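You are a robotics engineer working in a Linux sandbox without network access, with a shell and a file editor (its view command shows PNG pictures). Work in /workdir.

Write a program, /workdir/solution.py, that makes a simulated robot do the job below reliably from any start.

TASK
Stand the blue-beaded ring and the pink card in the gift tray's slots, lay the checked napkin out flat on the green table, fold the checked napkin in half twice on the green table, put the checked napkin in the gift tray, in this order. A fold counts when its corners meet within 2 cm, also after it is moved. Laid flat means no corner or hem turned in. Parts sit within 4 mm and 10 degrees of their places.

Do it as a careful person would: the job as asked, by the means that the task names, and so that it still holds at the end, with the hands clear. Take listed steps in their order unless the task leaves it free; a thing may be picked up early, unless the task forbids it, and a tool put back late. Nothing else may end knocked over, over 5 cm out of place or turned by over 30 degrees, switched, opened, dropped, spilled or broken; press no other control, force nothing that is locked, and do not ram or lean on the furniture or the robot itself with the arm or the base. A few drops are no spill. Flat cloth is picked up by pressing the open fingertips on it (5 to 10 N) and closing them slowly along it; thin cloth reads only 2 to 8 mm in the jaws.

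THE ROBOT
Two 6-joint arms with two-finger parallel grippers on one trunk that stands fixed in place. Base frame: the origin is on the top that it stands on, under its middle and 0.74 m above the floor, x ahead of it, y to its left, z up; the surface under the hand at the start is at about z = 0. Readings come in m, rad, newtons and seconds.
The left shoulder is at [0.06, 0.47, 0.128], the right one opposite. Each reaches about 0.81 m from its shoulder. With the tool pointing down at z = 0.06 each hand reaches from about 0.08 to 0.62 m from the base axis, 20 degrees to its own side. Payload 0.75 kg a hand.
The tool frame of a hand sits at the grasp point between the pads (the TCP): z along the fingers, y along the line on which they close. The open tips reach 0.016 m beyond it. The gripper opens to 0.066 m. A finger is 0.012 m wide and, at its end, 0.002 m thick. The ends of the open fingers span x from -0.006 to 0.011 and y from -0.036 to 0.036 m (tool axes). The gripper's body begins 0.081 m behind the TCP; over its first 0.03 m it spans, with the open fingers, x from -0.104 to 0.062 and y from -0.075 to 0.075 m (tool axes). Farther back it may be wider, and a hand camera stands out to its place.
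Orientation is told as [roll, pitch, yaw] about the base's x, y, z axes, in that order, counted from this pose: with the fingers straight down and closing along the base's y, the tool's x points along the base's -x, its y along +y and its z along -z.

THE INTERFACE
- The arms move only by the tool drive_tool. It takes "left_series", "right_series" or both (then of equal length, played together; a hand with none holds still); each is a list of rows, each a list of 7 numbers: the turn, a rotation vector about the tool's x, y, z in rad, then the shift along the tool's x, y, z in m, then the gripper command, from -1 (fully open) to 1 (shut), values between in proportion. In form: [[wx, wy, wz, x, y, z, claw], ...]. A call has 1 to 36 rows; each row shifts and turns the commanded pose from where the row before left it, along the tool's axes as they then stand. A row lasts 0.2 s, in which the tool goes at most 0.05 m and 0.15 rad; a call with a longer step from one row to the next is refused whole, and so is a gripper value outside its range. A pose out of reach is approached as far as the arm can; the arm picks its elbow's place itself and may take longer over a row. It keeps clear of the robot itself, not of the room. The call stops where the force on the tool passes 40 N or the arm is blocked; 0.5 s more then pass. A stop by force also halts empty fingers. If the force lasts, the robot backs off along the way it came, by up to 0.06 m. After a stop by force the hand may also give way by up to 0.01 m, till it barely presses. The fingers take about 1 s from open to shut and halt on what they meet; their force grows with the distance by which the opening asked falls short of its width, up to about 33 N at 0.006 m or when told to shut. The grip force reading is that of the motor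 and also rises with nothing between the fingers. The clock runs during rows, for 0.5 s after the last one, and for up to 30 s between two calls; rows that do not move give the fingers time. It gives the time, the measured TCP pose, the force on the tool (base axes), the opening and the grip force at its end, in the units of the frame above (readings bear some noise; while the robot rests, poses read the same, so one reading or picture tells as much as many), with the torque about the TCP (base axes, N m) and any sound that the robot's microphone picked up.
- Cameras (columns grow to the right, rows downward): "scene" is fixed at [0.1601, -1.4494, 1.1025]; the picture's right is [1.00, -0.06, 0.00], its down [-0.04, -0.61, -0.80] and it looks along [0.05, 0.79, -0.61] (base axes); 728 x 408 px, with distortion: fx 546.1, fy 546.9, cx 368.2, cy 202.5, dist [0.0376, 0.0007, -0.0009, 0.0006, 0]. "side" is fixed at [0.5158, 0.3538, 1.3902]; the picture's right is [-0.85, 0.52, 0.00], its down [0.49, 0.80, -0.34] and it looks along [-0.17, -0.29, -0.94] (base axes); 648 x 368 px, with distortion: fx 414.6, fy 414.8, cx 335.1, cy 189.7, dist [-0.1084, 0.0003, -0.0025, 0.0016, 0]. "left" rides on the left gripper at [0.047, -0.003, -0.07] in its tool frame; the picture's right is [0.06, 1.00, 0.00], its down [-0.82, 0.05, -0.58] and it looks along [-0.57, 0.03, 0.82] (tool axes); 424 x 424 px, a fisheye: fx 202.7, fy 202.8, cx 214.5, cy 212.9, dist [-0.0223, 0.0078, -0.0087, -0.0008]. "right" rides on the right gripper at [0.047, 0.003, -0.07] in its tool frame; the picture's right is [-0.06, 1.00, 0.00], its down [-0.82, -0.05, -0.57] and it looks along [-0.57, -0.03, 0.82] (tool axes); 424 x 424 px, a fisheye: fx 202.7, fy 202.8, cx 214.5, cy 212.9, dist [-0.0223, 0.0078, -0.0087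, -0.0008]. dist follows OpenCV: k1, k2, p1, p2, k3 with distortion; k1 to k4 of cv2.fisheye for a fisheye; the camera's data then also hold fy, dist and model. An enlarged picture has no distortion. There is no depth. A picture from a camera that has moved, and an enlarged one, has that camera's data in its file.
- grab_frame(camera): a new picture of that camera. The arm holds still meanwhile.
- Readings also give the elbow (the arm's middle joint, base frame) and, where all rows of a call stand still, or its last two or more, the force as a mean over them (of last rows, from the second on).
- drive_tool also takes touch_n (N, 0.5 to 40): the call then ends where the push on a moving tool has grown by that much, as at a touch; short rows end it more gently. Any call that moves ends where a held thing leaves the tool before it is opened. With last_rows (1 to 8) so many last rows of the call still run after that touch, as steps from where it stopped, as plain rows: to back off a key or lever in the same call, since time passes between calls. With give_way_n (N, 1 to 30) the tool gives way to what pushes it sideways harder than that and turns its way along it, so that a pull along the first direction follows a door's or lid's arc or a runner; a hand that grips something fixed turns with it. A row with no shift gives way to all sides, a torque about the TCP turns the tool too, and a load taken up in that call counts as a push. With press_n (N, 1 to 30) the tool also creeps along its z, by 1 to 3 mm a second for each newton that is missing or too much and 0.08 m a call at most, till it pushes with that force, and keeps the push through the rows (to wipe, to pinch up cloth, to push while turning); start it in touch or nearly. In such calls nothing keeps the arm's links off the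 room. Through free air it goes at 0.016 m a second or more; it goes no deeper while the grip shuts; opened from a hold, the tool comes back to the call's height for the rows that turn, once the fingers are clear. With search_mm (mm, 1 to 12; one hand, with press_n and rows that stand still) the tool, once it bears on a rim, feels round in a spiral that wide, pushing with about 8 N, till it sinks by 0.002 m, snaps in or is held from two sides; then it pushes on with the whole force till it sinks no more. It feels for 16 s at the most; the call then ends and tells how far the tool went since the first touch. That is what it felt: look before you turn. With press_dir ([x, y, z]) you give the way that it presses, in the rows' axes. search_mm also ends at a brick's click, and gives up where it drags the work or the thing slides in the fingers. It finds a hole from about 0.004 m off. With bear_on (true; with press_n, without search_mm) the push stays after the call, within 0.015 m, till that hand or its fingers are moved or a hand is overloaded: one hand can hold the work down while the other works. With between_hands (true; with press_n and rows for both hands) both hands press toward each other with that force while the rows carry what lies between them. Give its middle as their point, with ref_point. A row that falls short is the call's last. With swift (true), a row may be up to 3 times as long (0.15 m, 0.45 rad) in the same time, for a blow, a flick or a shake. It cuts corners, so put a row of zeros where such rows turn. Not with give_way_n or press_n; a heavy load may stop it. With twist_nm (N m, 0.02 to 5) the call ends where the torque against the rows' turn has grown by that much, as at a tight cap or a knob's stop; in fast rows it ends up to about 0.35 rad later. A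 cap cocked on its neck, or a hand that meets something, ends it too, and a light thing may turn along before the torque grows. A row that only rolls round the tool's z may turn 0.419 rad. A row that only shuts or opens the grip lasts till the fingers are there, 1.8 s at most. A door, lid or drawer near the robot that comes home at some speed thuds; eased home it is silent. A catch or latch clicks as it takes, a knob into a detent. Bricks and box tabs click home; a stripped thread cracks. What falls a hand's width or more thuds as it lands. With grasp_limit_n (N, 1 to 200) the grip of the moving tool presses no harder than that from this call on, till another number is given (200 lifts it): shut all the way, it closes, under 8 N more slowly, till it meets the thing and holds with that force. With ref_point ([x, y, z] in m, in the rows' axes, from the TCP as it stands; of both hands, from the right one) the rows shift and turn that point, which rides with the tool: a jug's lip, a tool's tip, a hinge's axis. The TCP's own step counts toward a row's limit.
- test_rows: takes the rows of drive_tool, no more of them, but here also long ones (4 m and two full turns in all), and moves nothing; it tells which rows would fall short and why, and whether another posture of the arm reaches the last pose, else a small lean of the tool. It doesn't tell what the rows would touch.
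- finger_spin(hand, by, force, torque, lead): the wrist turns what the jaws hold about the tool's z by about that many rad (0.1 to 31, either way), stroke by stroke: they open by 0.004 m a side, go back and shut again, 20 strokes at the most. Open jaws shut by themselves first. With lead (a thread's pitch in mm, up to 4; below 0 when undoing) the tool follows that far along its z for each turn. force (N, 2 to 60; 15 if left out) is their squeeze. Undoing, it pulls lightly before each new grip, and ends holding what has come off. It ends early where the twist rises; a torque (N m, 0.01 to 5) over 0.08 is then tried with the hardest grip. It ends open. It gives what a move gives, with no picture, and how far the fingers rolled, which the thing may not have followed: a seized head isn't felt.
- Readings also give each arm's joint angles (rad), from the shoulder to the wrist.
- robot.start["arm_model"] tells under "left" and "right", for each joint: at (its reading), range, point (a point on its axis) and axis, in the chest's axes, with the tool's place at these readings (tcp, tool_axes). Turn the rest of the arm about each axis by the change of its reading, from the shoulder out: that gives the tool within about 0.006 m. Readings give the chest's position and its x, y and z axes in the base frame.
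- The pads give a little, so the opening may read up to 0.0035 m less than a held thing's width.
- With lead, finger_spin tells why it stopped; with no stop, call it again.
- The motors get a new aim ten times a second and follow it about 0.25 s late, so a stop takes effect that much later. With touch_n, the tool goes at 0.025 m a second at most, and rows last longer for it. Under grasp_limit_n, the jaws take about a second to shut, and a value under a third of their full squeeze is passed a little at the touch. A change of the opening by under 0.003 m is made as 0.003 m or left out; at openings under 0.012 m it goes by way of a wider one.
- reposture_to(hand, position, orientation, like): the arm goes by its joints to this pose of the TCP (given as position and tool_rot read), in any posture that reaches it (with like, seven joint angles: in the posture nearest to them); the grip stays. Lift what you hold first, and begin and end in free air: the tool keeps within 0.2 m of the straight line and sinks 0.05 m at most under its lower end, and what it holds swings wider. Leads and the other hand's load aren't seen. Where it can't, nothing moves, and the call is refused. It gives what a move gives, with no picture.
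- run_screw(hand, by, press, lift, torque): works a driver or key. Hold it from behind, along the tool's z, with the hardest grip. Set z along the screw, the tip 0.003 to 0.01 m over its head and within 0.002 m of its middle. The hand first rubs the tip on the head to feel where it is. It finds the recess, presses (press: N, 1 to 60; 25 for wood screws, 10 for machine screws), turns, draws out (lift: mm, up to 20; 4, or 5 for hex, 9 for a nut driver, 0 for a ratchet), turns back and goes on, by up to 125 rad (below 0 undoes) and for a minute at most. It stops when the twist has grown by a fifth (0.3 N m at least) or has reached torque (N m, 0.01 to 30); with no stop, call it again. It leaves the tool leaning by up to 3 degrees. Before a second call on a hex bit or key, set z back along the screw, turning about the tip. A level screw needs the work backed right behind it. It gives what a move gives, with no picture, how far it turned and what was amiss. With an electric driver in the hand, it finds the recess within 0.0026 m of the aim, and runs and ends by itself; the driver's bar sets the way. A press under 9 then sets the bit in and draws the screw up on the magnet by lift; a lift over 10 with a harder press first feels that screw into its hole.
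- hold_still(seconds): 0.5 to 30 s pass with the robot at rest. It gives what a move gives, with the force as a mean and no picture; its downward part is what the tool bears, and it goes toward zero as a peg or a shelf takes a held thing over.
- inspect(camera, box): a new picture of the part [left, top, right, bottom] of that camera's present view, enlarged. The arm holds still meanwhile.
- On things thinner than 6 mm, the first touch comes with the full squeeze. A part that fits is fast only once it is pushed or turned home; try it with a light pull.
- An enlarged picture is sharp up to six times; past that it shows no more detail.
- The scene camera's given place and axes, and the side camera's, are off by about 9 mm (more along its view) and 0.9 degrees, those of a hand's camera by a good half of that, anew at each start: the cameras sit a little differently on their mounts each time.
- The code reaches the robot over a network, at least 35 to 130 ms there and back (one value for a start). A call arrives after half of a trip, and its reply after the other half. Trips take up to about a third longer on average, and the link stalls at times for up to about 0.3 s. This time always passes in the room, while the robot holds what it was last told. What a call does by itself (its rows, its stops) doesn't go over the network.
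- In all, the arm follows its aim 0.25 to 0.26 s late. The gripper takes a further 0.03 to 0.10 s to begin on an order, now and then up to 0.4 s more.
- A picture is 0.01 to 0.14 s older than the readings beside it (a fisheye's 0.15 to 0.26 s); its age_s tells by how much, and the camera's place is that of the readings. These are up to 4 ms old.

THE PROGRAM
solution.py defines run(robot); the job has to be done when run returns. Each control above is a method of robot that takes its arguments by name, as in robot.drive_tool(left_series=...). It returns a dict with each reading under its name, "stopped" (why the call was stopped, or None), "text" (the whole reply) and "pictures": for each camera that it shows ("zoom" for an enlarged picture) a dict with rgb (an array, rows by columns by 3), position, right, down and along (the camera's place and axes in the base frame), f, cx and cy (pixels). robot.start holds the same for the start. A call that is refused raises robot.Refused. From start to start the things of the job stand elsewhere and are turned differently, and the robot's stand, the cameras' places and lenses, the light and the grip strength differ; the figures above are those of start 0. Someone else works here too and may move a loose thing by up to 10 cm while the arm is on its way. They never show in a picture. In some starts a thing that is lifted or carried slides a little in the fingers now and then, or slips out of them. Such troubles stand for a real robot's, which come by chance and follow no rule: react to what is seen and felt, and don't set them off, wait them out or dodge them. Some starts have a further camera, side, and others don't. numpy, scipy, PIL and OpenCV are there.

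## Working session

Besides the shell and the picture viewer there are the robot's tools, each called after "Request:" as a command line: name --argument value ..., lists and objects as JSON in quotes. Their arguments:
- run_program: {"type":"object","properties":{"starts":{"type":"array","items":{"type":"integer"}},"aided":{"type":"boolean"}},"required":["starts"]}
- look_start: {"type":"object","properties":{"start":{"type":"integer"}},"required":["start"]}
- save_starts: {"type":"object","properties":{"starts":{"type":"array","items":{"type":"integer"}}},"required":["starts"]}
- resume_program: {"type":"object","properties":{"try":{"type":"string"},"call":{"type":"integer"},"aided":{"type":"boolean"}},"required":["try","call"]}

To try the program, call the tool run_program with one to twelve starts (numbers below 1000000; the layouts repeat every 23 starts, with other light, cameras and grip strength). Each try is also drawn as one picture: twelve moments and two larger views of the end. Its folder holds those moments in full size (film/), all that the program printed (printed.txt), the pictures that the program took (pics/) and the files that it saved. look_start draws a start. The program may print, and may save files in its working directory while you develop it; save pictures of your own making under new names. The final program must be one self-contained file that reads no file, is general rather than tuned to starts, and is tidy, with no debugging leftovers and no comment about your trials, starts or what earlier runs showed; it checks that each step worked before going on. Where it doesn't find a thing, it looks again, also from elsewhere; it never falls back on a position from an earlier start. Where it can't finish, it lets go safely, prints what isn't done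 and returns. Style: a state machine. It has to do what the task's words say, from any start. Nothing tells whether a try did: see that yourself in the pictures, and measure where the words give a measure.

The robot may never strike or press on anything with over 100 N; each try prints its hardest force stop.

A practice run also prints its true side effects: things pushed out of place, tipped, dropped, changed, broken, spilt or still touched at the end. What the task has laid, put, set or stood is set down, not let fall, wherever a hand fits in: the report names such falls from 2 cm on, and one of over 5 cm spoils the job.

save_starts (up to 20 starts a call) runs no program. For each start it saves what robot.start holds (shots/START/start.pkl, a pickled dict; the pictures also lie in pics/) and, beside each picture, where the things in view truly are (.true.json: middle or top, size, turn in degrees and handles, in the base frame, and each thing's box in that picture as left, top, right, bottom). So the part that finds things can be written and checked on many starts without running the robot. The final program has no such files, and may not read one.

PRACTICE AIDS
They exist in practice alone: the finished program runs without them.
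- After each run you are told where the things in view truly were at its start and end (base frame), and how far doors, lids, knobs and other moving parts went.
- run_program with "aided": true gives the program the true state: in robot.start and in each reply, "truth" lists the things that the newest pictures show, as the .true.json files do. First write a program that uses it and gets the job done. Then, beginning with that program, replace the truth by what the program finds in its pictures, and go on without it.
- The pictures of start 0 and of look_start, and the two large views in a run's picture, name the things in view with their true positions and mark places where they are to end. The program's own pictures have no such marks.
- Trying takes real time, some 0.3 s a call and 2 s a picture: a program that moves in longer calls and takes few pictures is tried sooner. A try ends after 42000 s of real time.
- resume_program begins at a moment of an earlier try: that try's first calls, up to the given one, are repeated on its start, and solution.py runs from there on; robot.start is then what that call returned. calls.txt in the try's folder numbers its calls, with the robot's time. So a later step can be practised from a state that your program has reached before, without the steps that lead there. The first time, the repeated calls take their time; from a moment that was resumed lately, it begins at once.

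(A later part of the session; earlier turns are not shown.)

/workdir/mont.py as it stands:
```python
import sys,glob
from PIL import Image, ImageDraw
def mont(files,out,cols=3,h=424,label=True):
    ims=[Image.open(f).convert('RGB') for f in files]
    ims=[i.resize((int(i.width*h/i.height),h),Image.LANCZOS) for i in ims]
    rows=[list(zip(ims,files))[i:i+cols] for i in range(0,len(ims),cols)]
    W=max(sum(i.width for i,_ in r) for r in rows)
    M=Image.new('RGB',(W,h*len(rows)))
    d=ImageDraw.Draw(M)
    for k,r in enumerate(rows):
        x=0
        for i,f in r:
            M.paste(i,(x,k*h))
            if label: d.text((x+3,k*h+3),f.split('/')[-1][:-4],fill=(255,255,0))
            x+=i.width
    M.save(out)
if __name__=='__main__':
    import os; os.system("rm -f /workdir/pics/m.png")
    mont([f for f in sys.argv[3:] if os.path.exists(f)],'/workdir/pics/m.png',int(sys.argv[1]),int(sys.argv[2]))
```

```bash
cd /workdir && cat src/f_things.py
```

```text
from e_body import *

# ---------------------------------------------------------------------------- finding the rigid things

RING = Box(np.zeros(3), 0.0, (0.088, 0.058), 0.076)
BLOCK = Box(np.zeros(3), 0.0, (0.099, 0.037), 0.030)        # the wooden one that belongs to the ring
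STAND = Box(np.zeros(3), 0.0, (0.099, 0.031), 0.026)
MEDALLION = np.array([0.0251, 0.0269, 0.0641])              # half axes and height of its white face
KNOB = np.array([0.035, 0.0, 0.0694])                        # middle of a gold ball, beside the medallion
KNOB_RADIUS = 0.0066
CARD_SIZE = (0.078, 0.060)
CARD_FOOT, CARD_TOP = 0.008, 0.068                          # heights of its edges in the stand
STANDING = (0.01, 0.01, 0.002, 1e-4, 1e-4, 0.1)             # spread of shift and turn: of a thing on the table,
LOOSE = (0.005, 0.005, 0.005, 0.05, 0.08, 0.1)              # and of one that may be tilted
CELL = 0.002                                                # of maps that show the table from above


def in_sight(picture, points):
    """Which points lie in a picture and are hidden neither by its hand's fingers nor by its body."""
    hand, camera = picture.arm.pose_at(picture.q), picture.view_from_tool().p
    rays = unit((points - hand.p) @ hand.R - camera)
    free = picture.shows(picture.view().project(points)) & (rays[..., 2] > 0.35)
    for mirror in (np.array([1, 1, 1]), np.array([1, -1, 1])):
        front, outer, back, inner = ((np.array(p) + Y * picture.width / 2) * mirror - camera for p in (
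            [0.005, 0.001, 0.001], [0.018, 0.02, -0.041], [-0.005, 0.0, 0.0], [-0.02, 0.003, -0.046]))
        sides = unit([np.cross(outer, front), np.cross(front, back), np.cross(back, inner)]) * mirror[1]
        free &= (rays @ sides.T).max(-1) > 0.025
    return free


def sight_weight(picture, points):
    """How well a picture shows each point of a level grid."""
    view = picture.view()
    free = in_sight(picture, points) & (sample(picture.light, view.project(points)) > 0.25)
    distance = norm(points - view.p)
    return np.minimum(ndimage.distance_transform_edt(free) / 10, 1) ** 2 * (view.p[2] / distance) ** 4 / distance ** 2


def grid(centre, size, level):
    cells = np.moveaxis(np.indices((*(np.array(size) / CELL).astype(int), 1)), 0, -1)[:, :, 0]
    return at_height(np.asarray(centre[:2]) - np.asarray(size) / 2, level) + CELL * cells


def is_wood(picture):
    return (picture.red > 0.22) & (picture.red < 0.5) & (picture.blue < 0.0) & (picture.blue > -0.42)


def is_card(picture):
    return (picture.red > 0.26) & (picture.blue > 0.03) & (picture.light > 0.2)


def is_gold(picture):
    return (picture.red > 0.2) & (picture.blue < -0.5) & (picture.light > 0.2)


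def is_blue(picture):
    return (picture.red < 0.1) & (picture.blue > 0.45) & (picture.light > 0.3)


def is_white(picture):
    return (np.abs(picture.red - 0.2) < 0.12) & (np.abs(picture.blue - 0.19) < 0.14) & (picture.light > 0.3)


def is_glaze(picture):
    return (picture.red < 0.2) & (picture.blue > 0.4) & (picture.light > 0.06)


# The ring's beads: x, y, z and radius, and the colour of each.
BEADS = np.array([[sign * x, 0, z, radius] for sign in (1, -1) for x, z, radius in (
    (0.035, 0.0694, 0.0066), (0.035, 0.0507, 0.0092), (0.035, 0.0342, 0.0083), (0.035, 0.0154, 0.0041),
    (0.0345, 0.008, 0.0041), (0.028, 0.004, 0.0041), (0.02, 0.004, 0.0041), (0.012, 0.004, 0.0041),
    (0.004, 0.004, 0.0041))])
BEAD_COLOURS = ([is_gold, is_white, is_glaze] + [is_white] * 6) * 2
RIM = np.array([[0.0265 * np.cos(a), 0.0283 * np.sin(a), 0.0625] for a in np.arange(16) * np.pi / 8])


def fallen_ring_near(pictures, near):
    """The frame of the ring that lies near a point, and the share of its colours that are seen in place."""
    rng = np.random.default_rng(0)
    points = np.r_[BEADS[:, :3], RIM[::2]] - 0.045 * Z
    colours = BEAD_COLOURS + [is_gold] * 8
    weights = np.r_[BEADS[:, 3] ** 2, [1.5e-5] * 8]
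    turns = Rotation.from_euler("yxz", rng.uniform([-0.3, 0.6, 0], [0.3, 1.8, 2 * np.pi], (20000, 3)))
    places = at_height(near, 0.03) + rng.uniform(-1, 1, (20000, 3)) * [0.04, 0.04, 0.015]
    for spread in (0.008, 0.006, 0.004, 0.003, 0.002, 0.001):
        there = places[:, None] + points @ turns.as_matrix().transpose(0, 2, 1)
        score = 0
        for picture in pictures:
            view = picture.view()
            pixels = view.project(there)
            blur = 0.7 * view.focal[0] * max(spread, 0.002) / norm(near - view.p)
            for test in (is_gold, is_white, is_glaze):
                these = [colour is test for colour in colours]
                image = cv2.GaussianBlur(test(picture).astype(np.float32), (0, 0), blur)
                score = score + sample(image, pixels[:, these]) @ weights[these] / weights.sum() / len(pictures)
        order = np.argsort(-score)
        R = turns[order[0]].as_matrix()
        best = Pose(places[order[0]] - 0.045 * R[:, 2], R), score[order[0]]
        kept = np.repeat(order[:50], 60)
        places = places[kept] + rng.normal(0, 0.6 * spread, (3000, 3))
        turns = Rotation.from_rotvec(rng.normal(0, 18 * spread, (3000, 3))) * turns[kept]
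    return best


def spot_fallen_ring(pictures, room):
    """The fallen ring's frame, from where the newest pictures show gold; or None."""
    places = []
    for picture in pictures[-2:]:
        for blob in blobs(ndimage.binary_dilation(is_gold(picture), iterations=6), 200):
            place = picture.view().on_level(pixels_of(blob).mean(0), 0.04)
            if room.on_table(place) > 0.02 and all(norm(place - other) > 0.03 for other in places):
                places.append(place)
    for place in places[:4]:
        showing = sorted((picture for picture in pictures if in_sight(picture, place)),
                         key=lambda picture: norm(picture.view().p - place))[:3]
        if len(showing) > 1:
            frame, score = fallen_ring_near(showing, place)
            LOG('any ring', frame, score)
            if score > 0.35:
                return frame
    return None


def bead_edges(picture, camera):
    """Like ring_edges, the beads' silhouettes where no other part of the ring is before or behind them."""
    parts = np.r_[BEADS, np.c_[RIM * [0.72, 0.72, 1], [0.009] * 16], [[x, 0, 0.061, 0.008] for x in (0.035, -0.035)]]
    pale = ndimage.gaussian_filter(picture.red + 0.5 * picture.blue, 1.0)
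    tints = {is_white: pale / 0.17, is_glaze: picture.blue / 0.45, is_gold: picture.blue / -0.8}
    edges = []
    for k, (bead, colour) in enumerate(zip(BEADS, BEAD_COLOURS)):
        across = unit(np.cross(bead[:3] - camera, X))
        ball = round_outline(bead[:3], bead[3] * unit(np.cross(across, bead[:3] - camera)), bead[3] * across, 16)
        others = np.delete(parts, k, 0)
        apart = norm(np.cross(unit(ball.points - camera)[:, None], others[:, :3] - camera)) - others[:, 3]
        tint = np.clip(tints[colour], 0, 1)
        edges.append((Outline(*(part[apart.min(1) > 0.001] for part in ball)), -0.5 * tint, tint > 0.5, tint < 0.5))
    return edges


class Search:
    """Looks for shapes of known colours in a square of the table, as several pictures show it from above."""

    YAWS = np.arange(0, np.pi, np.pi / 36)

    def __init__(self, pictures, room, centre, side):
        self.pictures, self.points = pictures, grid(centre, (side, side), 0.0)
        self.free = room.on_table(self.points) > 0.015

    def share(self, test, level):
        """For each cell at a level, the share of the views in which it passes a colour test."""
        points = self.points + level * Z
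        weights = [sight_weight(picture, points) for picture in self.pictures]
        passed = [sample(test(picture) * 1.0, picture.view().project(points)) for picture in self.pictures]
        return (np.sum(np.multiply(weights, passed), 0) / (np.sum(weights, 0) + 0.1)).astype(np.float32)

    def mean(self, share, size, offset=0.0):
        """For each yaw and cell, the mean of a share in a rectangle so far along the yaw."""
        local = grid((0, 0), (61.01 * CELL,) * 2, 0.0) + [CELL / 2, CELL / 2, 0]
        kernels = [(np.abs((local @ rot(yaw * Z))[..., :2] - [offset, 0]) <= np.array(size) / 2).all(-1) for yaw in self.YAWS]
        return np.array([cv2.filter2D(share, -1, kernel / kernel.sum()) for kernel in kernels])

    def best(self, score, shape, least):
        k, i, j = np.unravel_index(np.argmax(score * self.free), score.shape)
        return shape._replace(centre=self.points[i, j], yaw=self.YAWS[k]) if score[k, i, j] > least else None

    def ring(self):
        gold, blue = self.share(is_gold, KNOB[2]), self.share(is_blue, MEDALLION[2])
        knobs = np.minimum(*(self.mean(gold, (0.009, 0.009), sign * KNOB[0]) for sign in (1, -1)))
        return self.best(np.minimum(knobs, 1.5 * self.mean(blue, (0.026, 0.04))), RING, 0.35)

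    def wooden(self, shape, test=is_wood):
        wood = self.share(test, shape.top - 0.004)
        return 2 * self.mean(wood, shape.size) - 1.2 * self.mean(wood, np.add(shape.size, 0.016))

    def stand(self):
        """The stand with the card in it."""
        card = self.mean(self.share(is_card, CARD_TOP - 0.015), (0.07, 0.004))
        wood = self.wooden(STAND, lambda picture: is_wood(picture) | is_card(picture))
        return self.best(np.minimum(wood, 3 * card) + 0.3 * card, STAND, 0.7)

    def empty(self, shape, others):
        """A wooden block that is none of the others."""
        score = self.wooden(shape)
        for other in others:
            score[:, box_distance(other, self.points) < 0.018] = 0
        return self.best(score, shape, 0.5)


def frame_of(box):
    return Pose(box.centre, rot(box.yaw * Z))


def placed(outline, frame):
    return Outline(frame.p + outline.points @ frame.R.T, outline.along @ frame.R.T, outline.outward @ frame.R.T)


def round_outline(centre, first, second, count, arc=2 * np.pi):
    """An arc of an ellipse with these half axes, with its middle at the first."""
    angle = (np.arange(count)[:, None] + 0.5) / count * arc - arc / 2
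    outward = np.cos(angle) * first + np.sin(angle) * second
    return Outline(centre + outward, unit(np.cos(angle) * second - np.sin(angle) * first), unit(outward))


def ring_edges(picture, camera):
    """Outlines in the ring's own frame, each with an image that rises across it and tests of both sides."""
    gold = is_gold(picture)
    face = round_outline(MEDALLION[2] * Z, MEDALLION[0] * X, MEDALLION[1] * Y, 60)
    edges = [(face, np.clip(-picture.blue, -0.15, 0.3), (np.abs(picture.blue - 0.1) < 0.2) & (picture.red > 0.08), None)]
    for knob in (KNOB, KNOB * [-1, 1, 1]):
        across = unit(np.cross(knob - camera, X))
        ball = round_outline(knob, KNOB_RADIUS * unit(np.cross(across, knob - camera)), KNOB_RADIUS * across, 28)
        edges.append((ball, np.maximum(picture.blue, -0.8), gold, ~gold))
    return edges


def box_edges(box, image, inside, outside, feet):
    """Like ring_edges, the silhouette of a box; without feet, only its upper edges."""
    def edges(picture, camera):
        corners, outlines = rectangle((0, 0), 0.0, box.size, box.top), []
        for k in range(4):
            outward = heading((k - 1) * np.pi / 2)
            drop = box.top * Z * ((camera - corners[k]) @ outward > 0.002)
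            if feet or not drop.any():
                line = straight_outline(corners[k] - drop, corners[(k + 1) % 4] - drop, outward, 24 - 6 * (k % 2), 0.04)
                outlines.append(Outline(*(part[np.abs(line.points[:, 1]) > 0.006] for part in line)))
        return [(joined(outlines), image(picture), inside(picture), outside(picture))]
    return edges


def wood_edges(box):
    return box_edges(box, lambda picture: -picture.red, is_wood, lambda picture: picture.red < 0.1, True)


def card_edges(picture, camera):
    """Like ring_edges, the card's sides and top; its frame lies in the middle of its lower edge."""
    half, top = CARD_SIZE[0] / 2 * X, CARD_SIZE[1] * Z
    outline = joined([straight_outline(top - half, top + half, Z, 24, 0.04)]
                     + [straight_outline(top + side * half, 0.4 * top + side * half, side * X, 10) for side in (1, -1)])
    card = is_card(picture) & ~is_pink(picture)
    return [(outline, -cv2.GaussianBlur(card.astype(np.float32), (0, 0), 1.5), card, ~card)]


def unhidden(picture, points, balls):
    """Which points a picture shows past the hand and past some balls, told in the hand's frame."""
    hand, camera = picture.arm.pose_at(picture.q), picture.view_from_tool().p
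    local = (points - hand.p) @ hand.R
    between = (local[:, 2] < -0.008) & (np.abs(local[:, 1]) < picture.width / 2 + 0.004)
    past = norm(np.cross(unit(local - camera)[:, None], balls[:, :3] - camera)) > balls[:, 3]
    return (between | in_sight(picture, points)) & past.all(1)


def refine(picture, frame, edges_of, spread=STANDING, balls=Arm.NO_BALLS):
    """Fit a thing's frame to its edges in a picture, given the spread of its shift and turn.

    Returns the frame and the share of the edges in sight that agree with it."""
    view, spread = picture.view(), np.array(spread)
    pixel = norm(frame.p - view.p) / view.focal[0]

    def moved(x):
        return compose(frame, Pose(x[:3], rot(x[3:])))

    def misses(x):
        p, R = moved(x)
        return edge_misses(view, p + points @ R.T, edges) * pixel

    x = np.zeros(6)
    for reach in (0.009, 0.006, 0.003, 0.0015):
        parts, count = [], 0
        for outline, image, inside, outside in edges_of(picture, compose(inverse(moved(x)), Pose(view.p, view.R)).p):
            found = find_edges(view, placed(outline, moved(x)), image, round(reach / pixel))
            clear = unhidden(picture, placed(outline, moved(x)).points, balls)
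            count += clear.sum()
            clear &= (found.step > 0.08) & picture.shows(found.pixels)
            for test, sign in ((inside, -1), (outside, 1)):
                if test is not None:
                    clear &= sample(test * 1.0, found.pixels + sign * 5 * found.normals) > 0.5
            parts.append([part[clear] for part in (outline.points, *found)])
        points, *edges = map(np.concatenate, zip(*parts))
        edges = Edges(*edges)
        x = least_squares(lambda x: np.r_[tempered(misses(x), reach / 5) / 0.0004, x / spread], x, x_scale=spread).x
    refine.last = edges, misses(x)  # dev
    return moved(x), (np.abs(misses(x)) < 0.0007).sum() / max(count, 15)


# In the tray's frame: its parts, and its slotted blocks, each with its x toward the other.
TRAY_PARTS = {"bed": Box(-0.025 * X, 0.0, (0.24, 0.24), 0.005),
              "slots": Box(0.1225 * X, 0.0, (0.055, 0.25), 0.031),
              "near rim": Box(-0.1475 * X, 0.0, (0.005, 0.25), 0.031),
              "left rim": Box(0.1225 * Y, 0.0, (0.3, 0.005), 0.031),
              "right rim": Box(-0.1225 * Y, 0.0, (0.3, 0.005), 0.031)}
SLOTTED = {"ring": Box(0.1223 * X + 0.06 * Y, -np.pi / 2, (0.099, 0.037), 0.0305),
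           "card": Box(0.1223 * X - 0.06 * Y, np.pi / 2, (0.099, 0.031), 0.0305)}


def slot_edges(name):
    def tint(picture):
        red, green, blue = np.moveaxis(picture.rgb, -1, 0)
        return 3 * (blue - red) if name == "ring" else red - 1.2 * green

    def inside(picture):
        return is_navy(picture) if name == "ring" else (picture.red > 0.5) & (picture.blue > 0.25)

    return box_edges(SLOTTED[name], lambda picture: -tint(picture), inside, lambda picture: picture.light > 0, False)


def in_tray(tray, box):
    """A box that is told in the tray's frame, in the base frame."""
    return box._replace(centre=at_height(tray, 0) + rot(tray[2] * Z) @ box.centre, yaw=box.yaw + tray[2])
```

```bash
cd /workdir && python mont.py 5 330 runs/077_start63/v/{381,405,430,454,482}_top.png runs/077_start65/v/{287,316,339}_top.png runs/077_start62/v/{371,391,413,440,458,482}_top.png runs/077_start68/v/{414,437,463,486}_top.png runs/077_start66/v/{438,458}_top.png
```

```text
(no output)
```

View /workdir/pics/m.png

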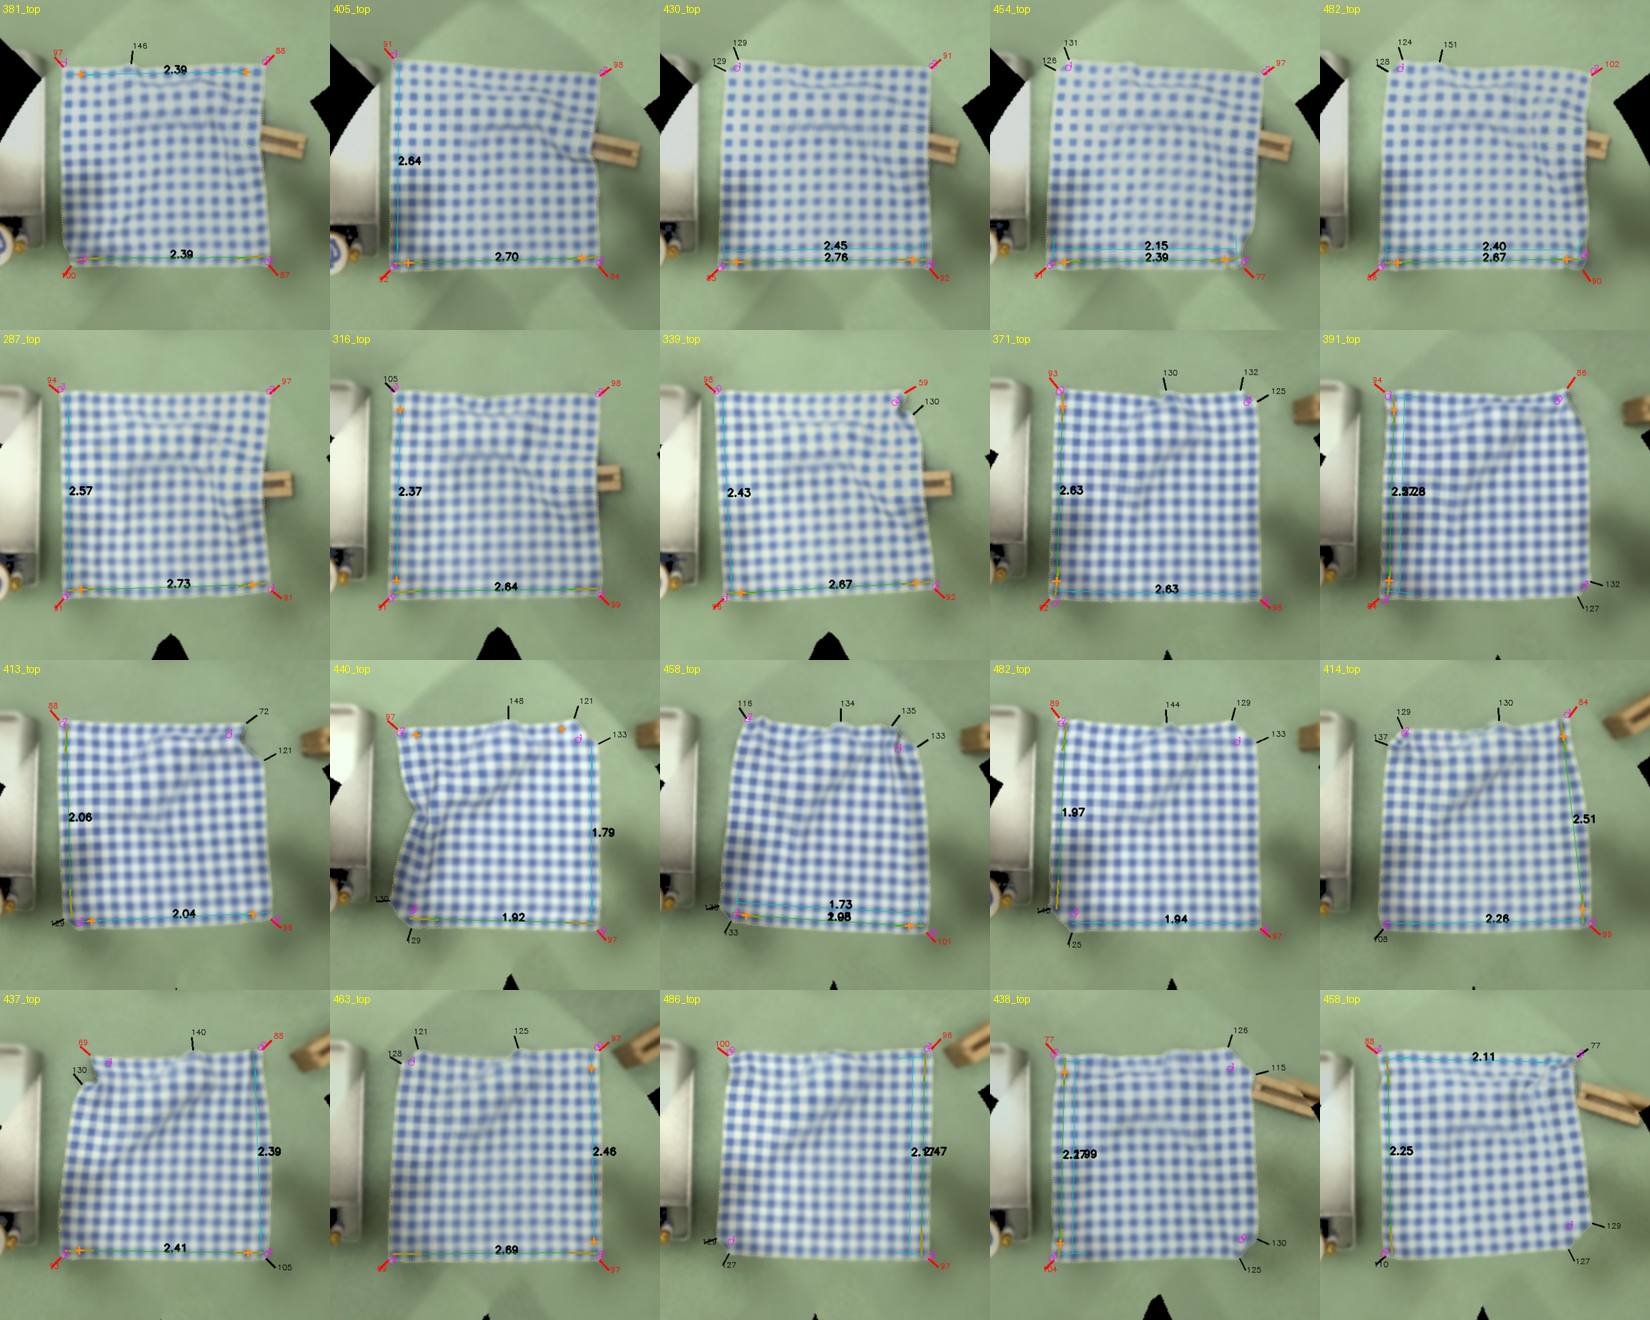

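```bash
cd /workdir && python mont.py 6 280 runs/077_start67/v/{296,323,346,366,390,412,438}_top.png runs/077_start69/v/{243,266,288,309,330,349,370,394,414,436,459}_top.png; grep -A1 "NAP" runs/077_start69/out.txt | grep -v "^--" | tail -24 | cut -c1-150
```

```text
 222 NAP area 0.0799 dev 10 sides [222 342 328 299] folds (None, None) | open 0.67 top 30 cuts [16 23 18 32]
222 t391 == flatten
 243 NAP area 0.0987 dev 11 sides [337 258 344 327] folds (None, None) | open 0.81 top 32 cuts [13  1 11  8]
      0:[ 290 -200    1] 1:[ 483 -150   11] 2:[513 157   2] 3:[206 124   5]
 266 NAP area 0.1156 dev 6 sides [336 340 340 346] folds (None, None) | open 0.97 top 12 cuts [10 25  1  1]
      0:[ 126 -158    1] 1:[ 440 -177    1] 2:[508 123   7] 3:[175 177   1]
 288 NAP area 0.1153 dev 5 sides [339 328 345 348] folds (None, None) | open 0.96 top 14 cuts [12 20  1  6]
      1:[ 214 -138    1] 2:[ 524 -153    1] 3:[528 185   3] 0:[188 177   1]
 309 NAP area 0.1137 dev 14 sides [323 350 349 333] folds (None, None) | open 0.95 top 20 cuts [ 1 23 27  2]
      0:[ 194 -112    1] 1:[ 500 -132    1] 2:[505 194   1] 3:[171 173   1]
 330 NAP area 0.1172 dev 4 sides [341 344 341 344] folds (None, None) | open 0.98 top 7 cuts [ 8  3  7 21]
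      3:[ 164 -170    2] 0:[ 501 -167    1] 1:[484 154   1] 2:[161 168   1]
 349 NAP area 0.0991 dev 3 sides [343 298 329 296] folds (None, None) | open 0.82 top 21 cuts [10 20  8 20]
      1:[ 248 -132   15] 0:[ 479 -147    2] 3:[471 142   1] 2:[239 193   2]
 370 NAP area 0.1189 dev 3 sides [344 341 347 346] folds (None, 0) | open 0.99 top 16 cuts [12  0  6  3]
      1:[ 180 -157   16] 0:[ 509 -178   12] 3:[517 160   1] 2:[172 176   1]
 394 NAP area 0.1193 dev 3 sides [345 342 346 345] folds (None, 0) | open 0.99 top 17 cuts [12  1  2  4]
      1:[ 171 -136   17] 0:[ 505 -164    6] 3:[514 180   1] 2:[170 196   1]
 414 NAP area 0.1042 dev 5 sides [322 337 292 344] folds (None, None) | open 0.87 top 17 cuts [ 7 16  1  3]
      1:[ 202 -123    1] 2:[ 475 -132   11] 3:[471 175   2] 0:[236 221   1]
 436 NAP area 0.1186 dev 11 sides [344 342 349 343] folds (None, None) | open 0.98 top 12 cuts [17  6  4  4]
      1:[ 188 -144    1] 2:[ 500 -170    9] 3:[509 172   1] 0:[164 179   1]
 459 NAP area 0.1183 dev 5 sides [346 342 343 343] folds (None, 0) | open 1.00 top 9 cuts [9 1 3 3]
      1:[ 168 -151    1] 2:[ 509 -180    1] 3:[524 160   5] 0:[177 184   1]
```

View /workdir/pics/m.png

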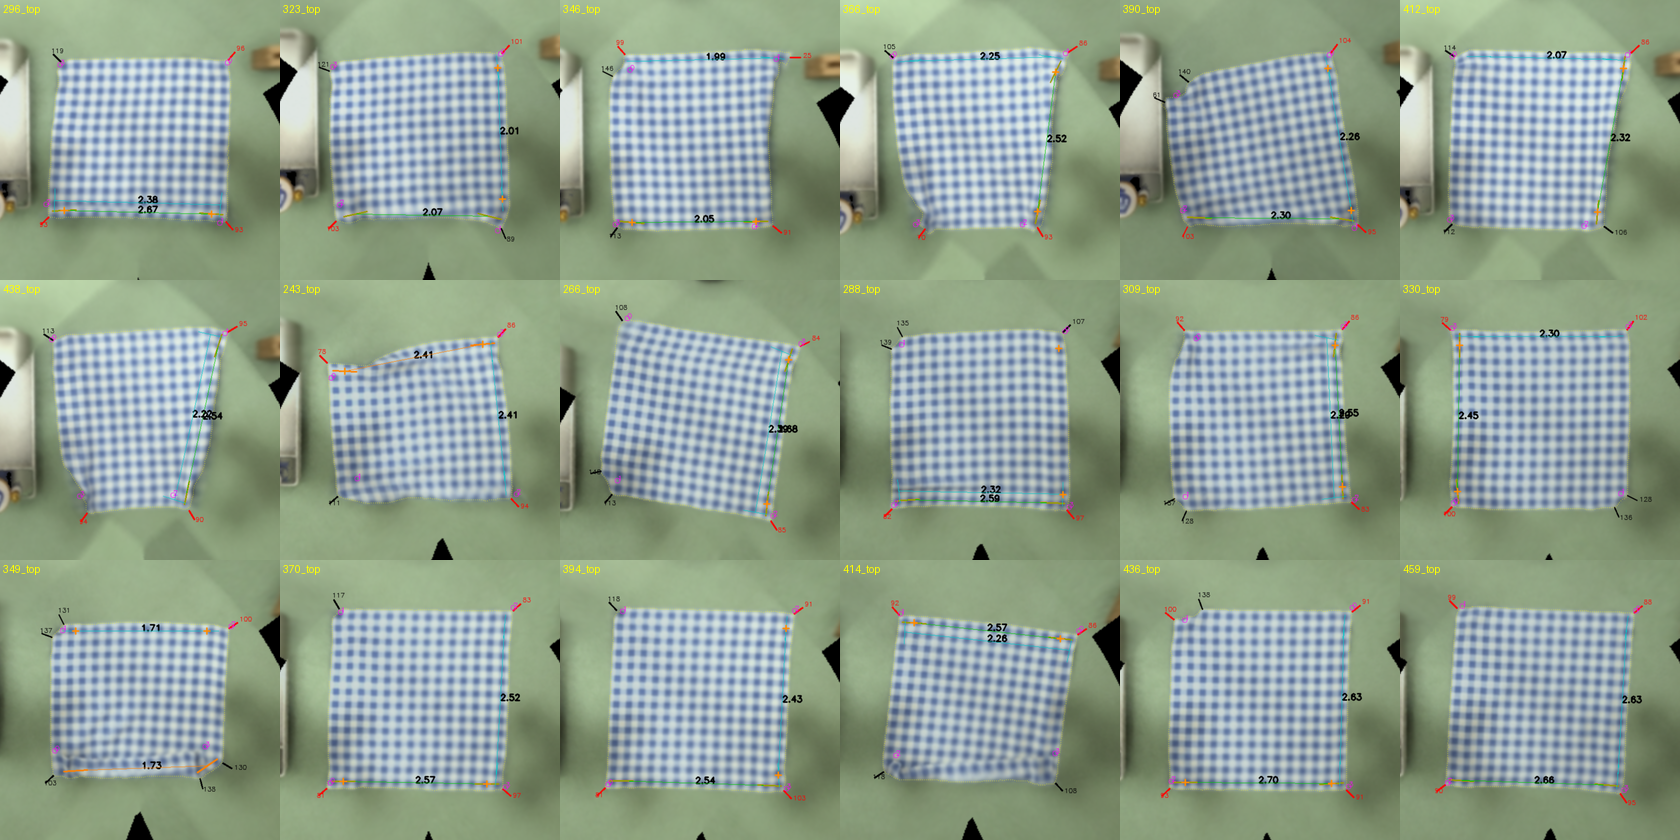

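```bash
cd /workdir && awk '/^302/{f=1} f{print} /^359/{exit}' runs/077_start58/out.txt | cut -c1-210; echo; awk '/^266/{f=1} f{print} /^357/{exit}' runs/077_start61/out.txt | cut -c1-210; ls runs/077_start58/v | sed -n '/^30/,/^36/p' | tr '\n' ' '; ls runs/077_start61/v | sed -n '/^26/,/^36/p' | tr '\n' ' '
```

```text
302 t496 == first_fold
 309 pinch [[-0.2, -0.5, -1.7], [0.1, 0.0, -1.3]] [0.0062, 0.0059] [0.0019, 0.0019]
 310 span 0.320 -> 0.322 [0.0019, 0.0019]
     hang 2:[ 375 -170   52] 3:[ 378 -159   49] 0:[389 163  49] 1:[378 160  50]
 313 laid open 0.47 top 25 pairs 5 25 [ 367 -178    1] [ 392 -176    1] [396 162   1] [391 160   1] 2:[ 367 -178    1] 3:[ 392 -176    1] 0:[396 162   1] 1:[391 160   1]
 316 cloth opened [225 158   8] 0.0298 [ 225 -159    9] 0.0304 | [394 163   1] [391 158   1] [ 361 -180    1] [ 388 -177    1]
318 t523 == inspect_napkin
 321 NAP area 0.0608 dev 4 sides [171 353 176 347] folds (1, None) | open 0.50 top 30 pairs 6 27 [ 330 -191    1] [ 357 -190    1] [396 148   1] [393 143   1] cuts [3 7 7 5]
321 t525 == place_napkin
 329 slid [426 124   6] 0.0479 [272 -35   4] 0.0479 | [530 102   1] [524 101   1] [ 275 -126    1] [ 296 -141    1]
330 t542 == inspect_napkin
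 333 NAP area 0.0604 dev 3 sides [175 346 173 347] folds (1, None) | open 0.50 top 32 pairs 5 26 [ 275 -126    1] [ 296 -141    1] [530 101   1] [525 101   1] cuts [4 6 7 3]
333 t546 == second_fold
 340 pinch [[0.3, 1.0, 1.8]] [0.0022] [0.0022]
 344 cloth arched [380 210  27] 0.0498 [378 160  29] 0.0022 | [525 125   1] [521 121   1] [ 278 -114    1] [ 299 -129    1]
 346 cloth entered [468 122  27] 0.0497 [378 160  29] 0.0022 | [523 124   5] [520 122   4] [ 278 -113    1] [ 299 -128    1]
 348 cloth clasped [472 125  26] 0.0020 [378 160  29] 0.0022 | [519 116  33] [515 118  25] [ 278 -113    1] [ 299 -128    1]
 354 cloth turned [259 -83  20] 0.0020 | [ 281 -121   40] [ 282 -116   39] [ 274 -118    1] [ 295 -132    1]
356 t591 == inspect_napkin
 359 NAP area 0.0290 dev 7 sides [177 184 179 145] folds (None, None) | open 0.25 top 38 worst 41 [ 265 -129   14] [ 257 -140   11] [ 274 -118    1] [ 296 -133    1] cuts [ 5 22  7  4]
359 t594 == flatten

266 t430 == first_fold
 273 pinch [[0.4, -0.2, -1.6], [-0.9, -1.3, -0.8]] [0.0059, 0.0057] [0.0016, 0.002]
 274 span 0.321 -> 0.323 [0.0016, 0.002]
     hang 2:[ 357 -173   52] 1:[ 384 -172   48] 0:[403 164  48] 3:[375 164  48]
 277 laid open 0.49 top 21 pairs 8 14 [ 394 -171    1] [ 381 -175    1] [390 171   4] [383 170   1] 2:[ 381 -175    1] 1:[ 394 -171    1] 0:[390 171   4] 3:[383 170   1]
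 280 cloth opened [226 162   9] 0.0302 [ 224 -161    7] 0.0300 | [386 172   4] [ 393 -170    1] [ 381 -175    1] [383 170   2]
282 t457 == inspect_napkin
 285 NAP area 0.0615 dev 2 sides [353 174 350 174] folds (1, 1) | open 0.53 top 10 pairs 4 8 [ 388 -172    1] [ 381 -175    1] [386 170   5] [383 170   3] cuts [3 3 5 4]
285 t460 == place_napkin
 292 slid [426 123   6] 0.0478 [272 -35   6] 0.0478 | [522 103   6] [ 291 -141    1] [ 284 -139    1] [520 107   3]
293 t473 == inspect_napkin
 296 NAP area 0.0606 dev 2 sides [177 343 175 344] folds (1, 1) | open 0.52 top 9 pairs 5 8 [ 291 -142    1] [ 284 -139    1] [523 102   5] [521 106   3] cuts [4 5 2 4]
296 t476 == second_fold
 302 pinch [[0.3, -0.9, 3.0]] [0.0022] [0.002]
 306 cloth arched [377 207  28] 0.0501 [373 155  30] 0.0021 | [514 121   6] [ 292 -136    1] [ 285 -135    1] [514 122   4]
 308 cloth entered [468 121  28] 0.0497 [372 157  31] 0.0021 | [511 118  15] [ 292 -135    1] [ 285 -134    1] [511 118   8]
 310 cloth clasped [471 122  25] 0.0022 [372 157  36] 0.0021 | [502 102  36] [ 292 -134    1] [ 285 -133    1] [504 107  30]
 316 cloth turned [261 -82  16] 0.0023 | [ 282 -116   27] [ 288 -139    2] [ 281 -138    1] [ 281 -112   31]
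318 t525 == inspect_napkin
 321 NAP area 0.0308 dev 2 sides [175 176 178 174] folds (2, None) | open 0.26 top 33 worst 28 [ 262 -129    7] [ 261 -134    2] [ 283 -147    1] [ 275 -146    1] cuts [3 8 4 5]
321 t528 == place_napkin
 329 slid [306 -28   7] 0.0658 | [ 235 -100    8] [ 242 -126    1] [ 238 -120    1] [239 -96  13]
330 t543 == inspect_napkin
 333 NAP area 0.0307 dev 3 sides [174 176 176 174] folds (2, None) | open 0.26 top 30 worst 30 [238 -97   7] [ 235 -102    1] [ 242 -126    1] [ 238 -120    1] cuts [2 7 3 4]
333 t546 == place_napkin
 341 slid [307 -30   8] 0.0659 | [224 -86   7] [ 226 -113    1] [ 223 -106    1] [225 -76  12]
342 t561 == inspect_napkin
 345 NAP area 0.0309 dev 2 sides [177 177 176 173] folds (2, None) | open 0.26 top 32 worst 35 [223 -79   4] [223 -89   1] [ 225 -114    1] [ 222 -107    1] cuts [9 6 5 2]
345 t564 == place_napkin
 353 slid [307 -29   8] 0.0659 | [217 -75   2] [ 216 -101    1] [214 -95   1] [218 -61   7]
354 t579 == inspect_napkin
 357 NAP area 0.0306 dev 3 sides [174 177 177 173] folds (2, None) | open 0.26 top 32 worst 38 [217 -63   4] [216 -77   1] [ 215 -101    1] [213 -94   1] cuts [9 7 6 2]
357 t583 == place_napkin
302_top.pkl 302_top.png 311_taut_scene.png 313_laid_scene.png 316_opened_scene.png 321_top.pkl 321_top.png 329_slid_scene.png 333_top.pkl 333_top.png 344_arched_scene.png 346_entered_scene.png 348_clasped_scene.png 354_turned_scene.png 359_top.pkl 359_top.png 377_top.pkl 377_top.png 388_taut_scene.png 390_laid_scene.png 395_top.pkl 395_top.png 406_top.pkl 406_top.png 423_top.pkl 423_top.png 434_taut_scene.png 437_laid_scene.png 442_top.pkl 442_top.png 450_top.pkl 450_top.png 469_top.pkl 469_top.png 476_block_left.png 476_fit.pkl 478_block_left.png 478_fit.pkl 480_block_left.png 480_fit.pkl 483_block_left.png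 483_fit.pkl 485_block_left.png 485_fit.pkl 492_block_left.png 492_fit.pkl 261_opened_scene.png 266_top.pkl 266_top.png 275_taut_scene.png 277_laid_scene.png 280_opened_scene.png 285_top.pkl 285_top.png 292_slid_scene.png 296_top.pkl 296_top.png 306_arched_scene.png 308_entered_scene.png 310_clasped_scene.png 316_turned_scene.png 321_top.pkl 321_top.png 329_slid_scene.png 333_top.pkl 333_top.png 341_slid_scene.png 345_top.pkl 345_top.png 353_slid_scene.png 357_top.pkl 357_top.png 365_slid_scene.png 
```

```bash
cd /workdir && A=runs/077_start58/v; B=runs/077_start61/v; python mont.py 5 300 $A/{302_top,311_taut_scene,313_laid_scene,316_opened_scene,321_top,329_slid_scene,346_entered_scene,348_clasped_scene,354_turned_scene,359_top}.png $B/{277_laid_scene,292_slid_scene,306_arched_scene,310_clasped_scene,316_turned_scene,321_top,329_slid_scene,333_top,341_slid_scene,357_top}.png
```

```text
(no output)
```

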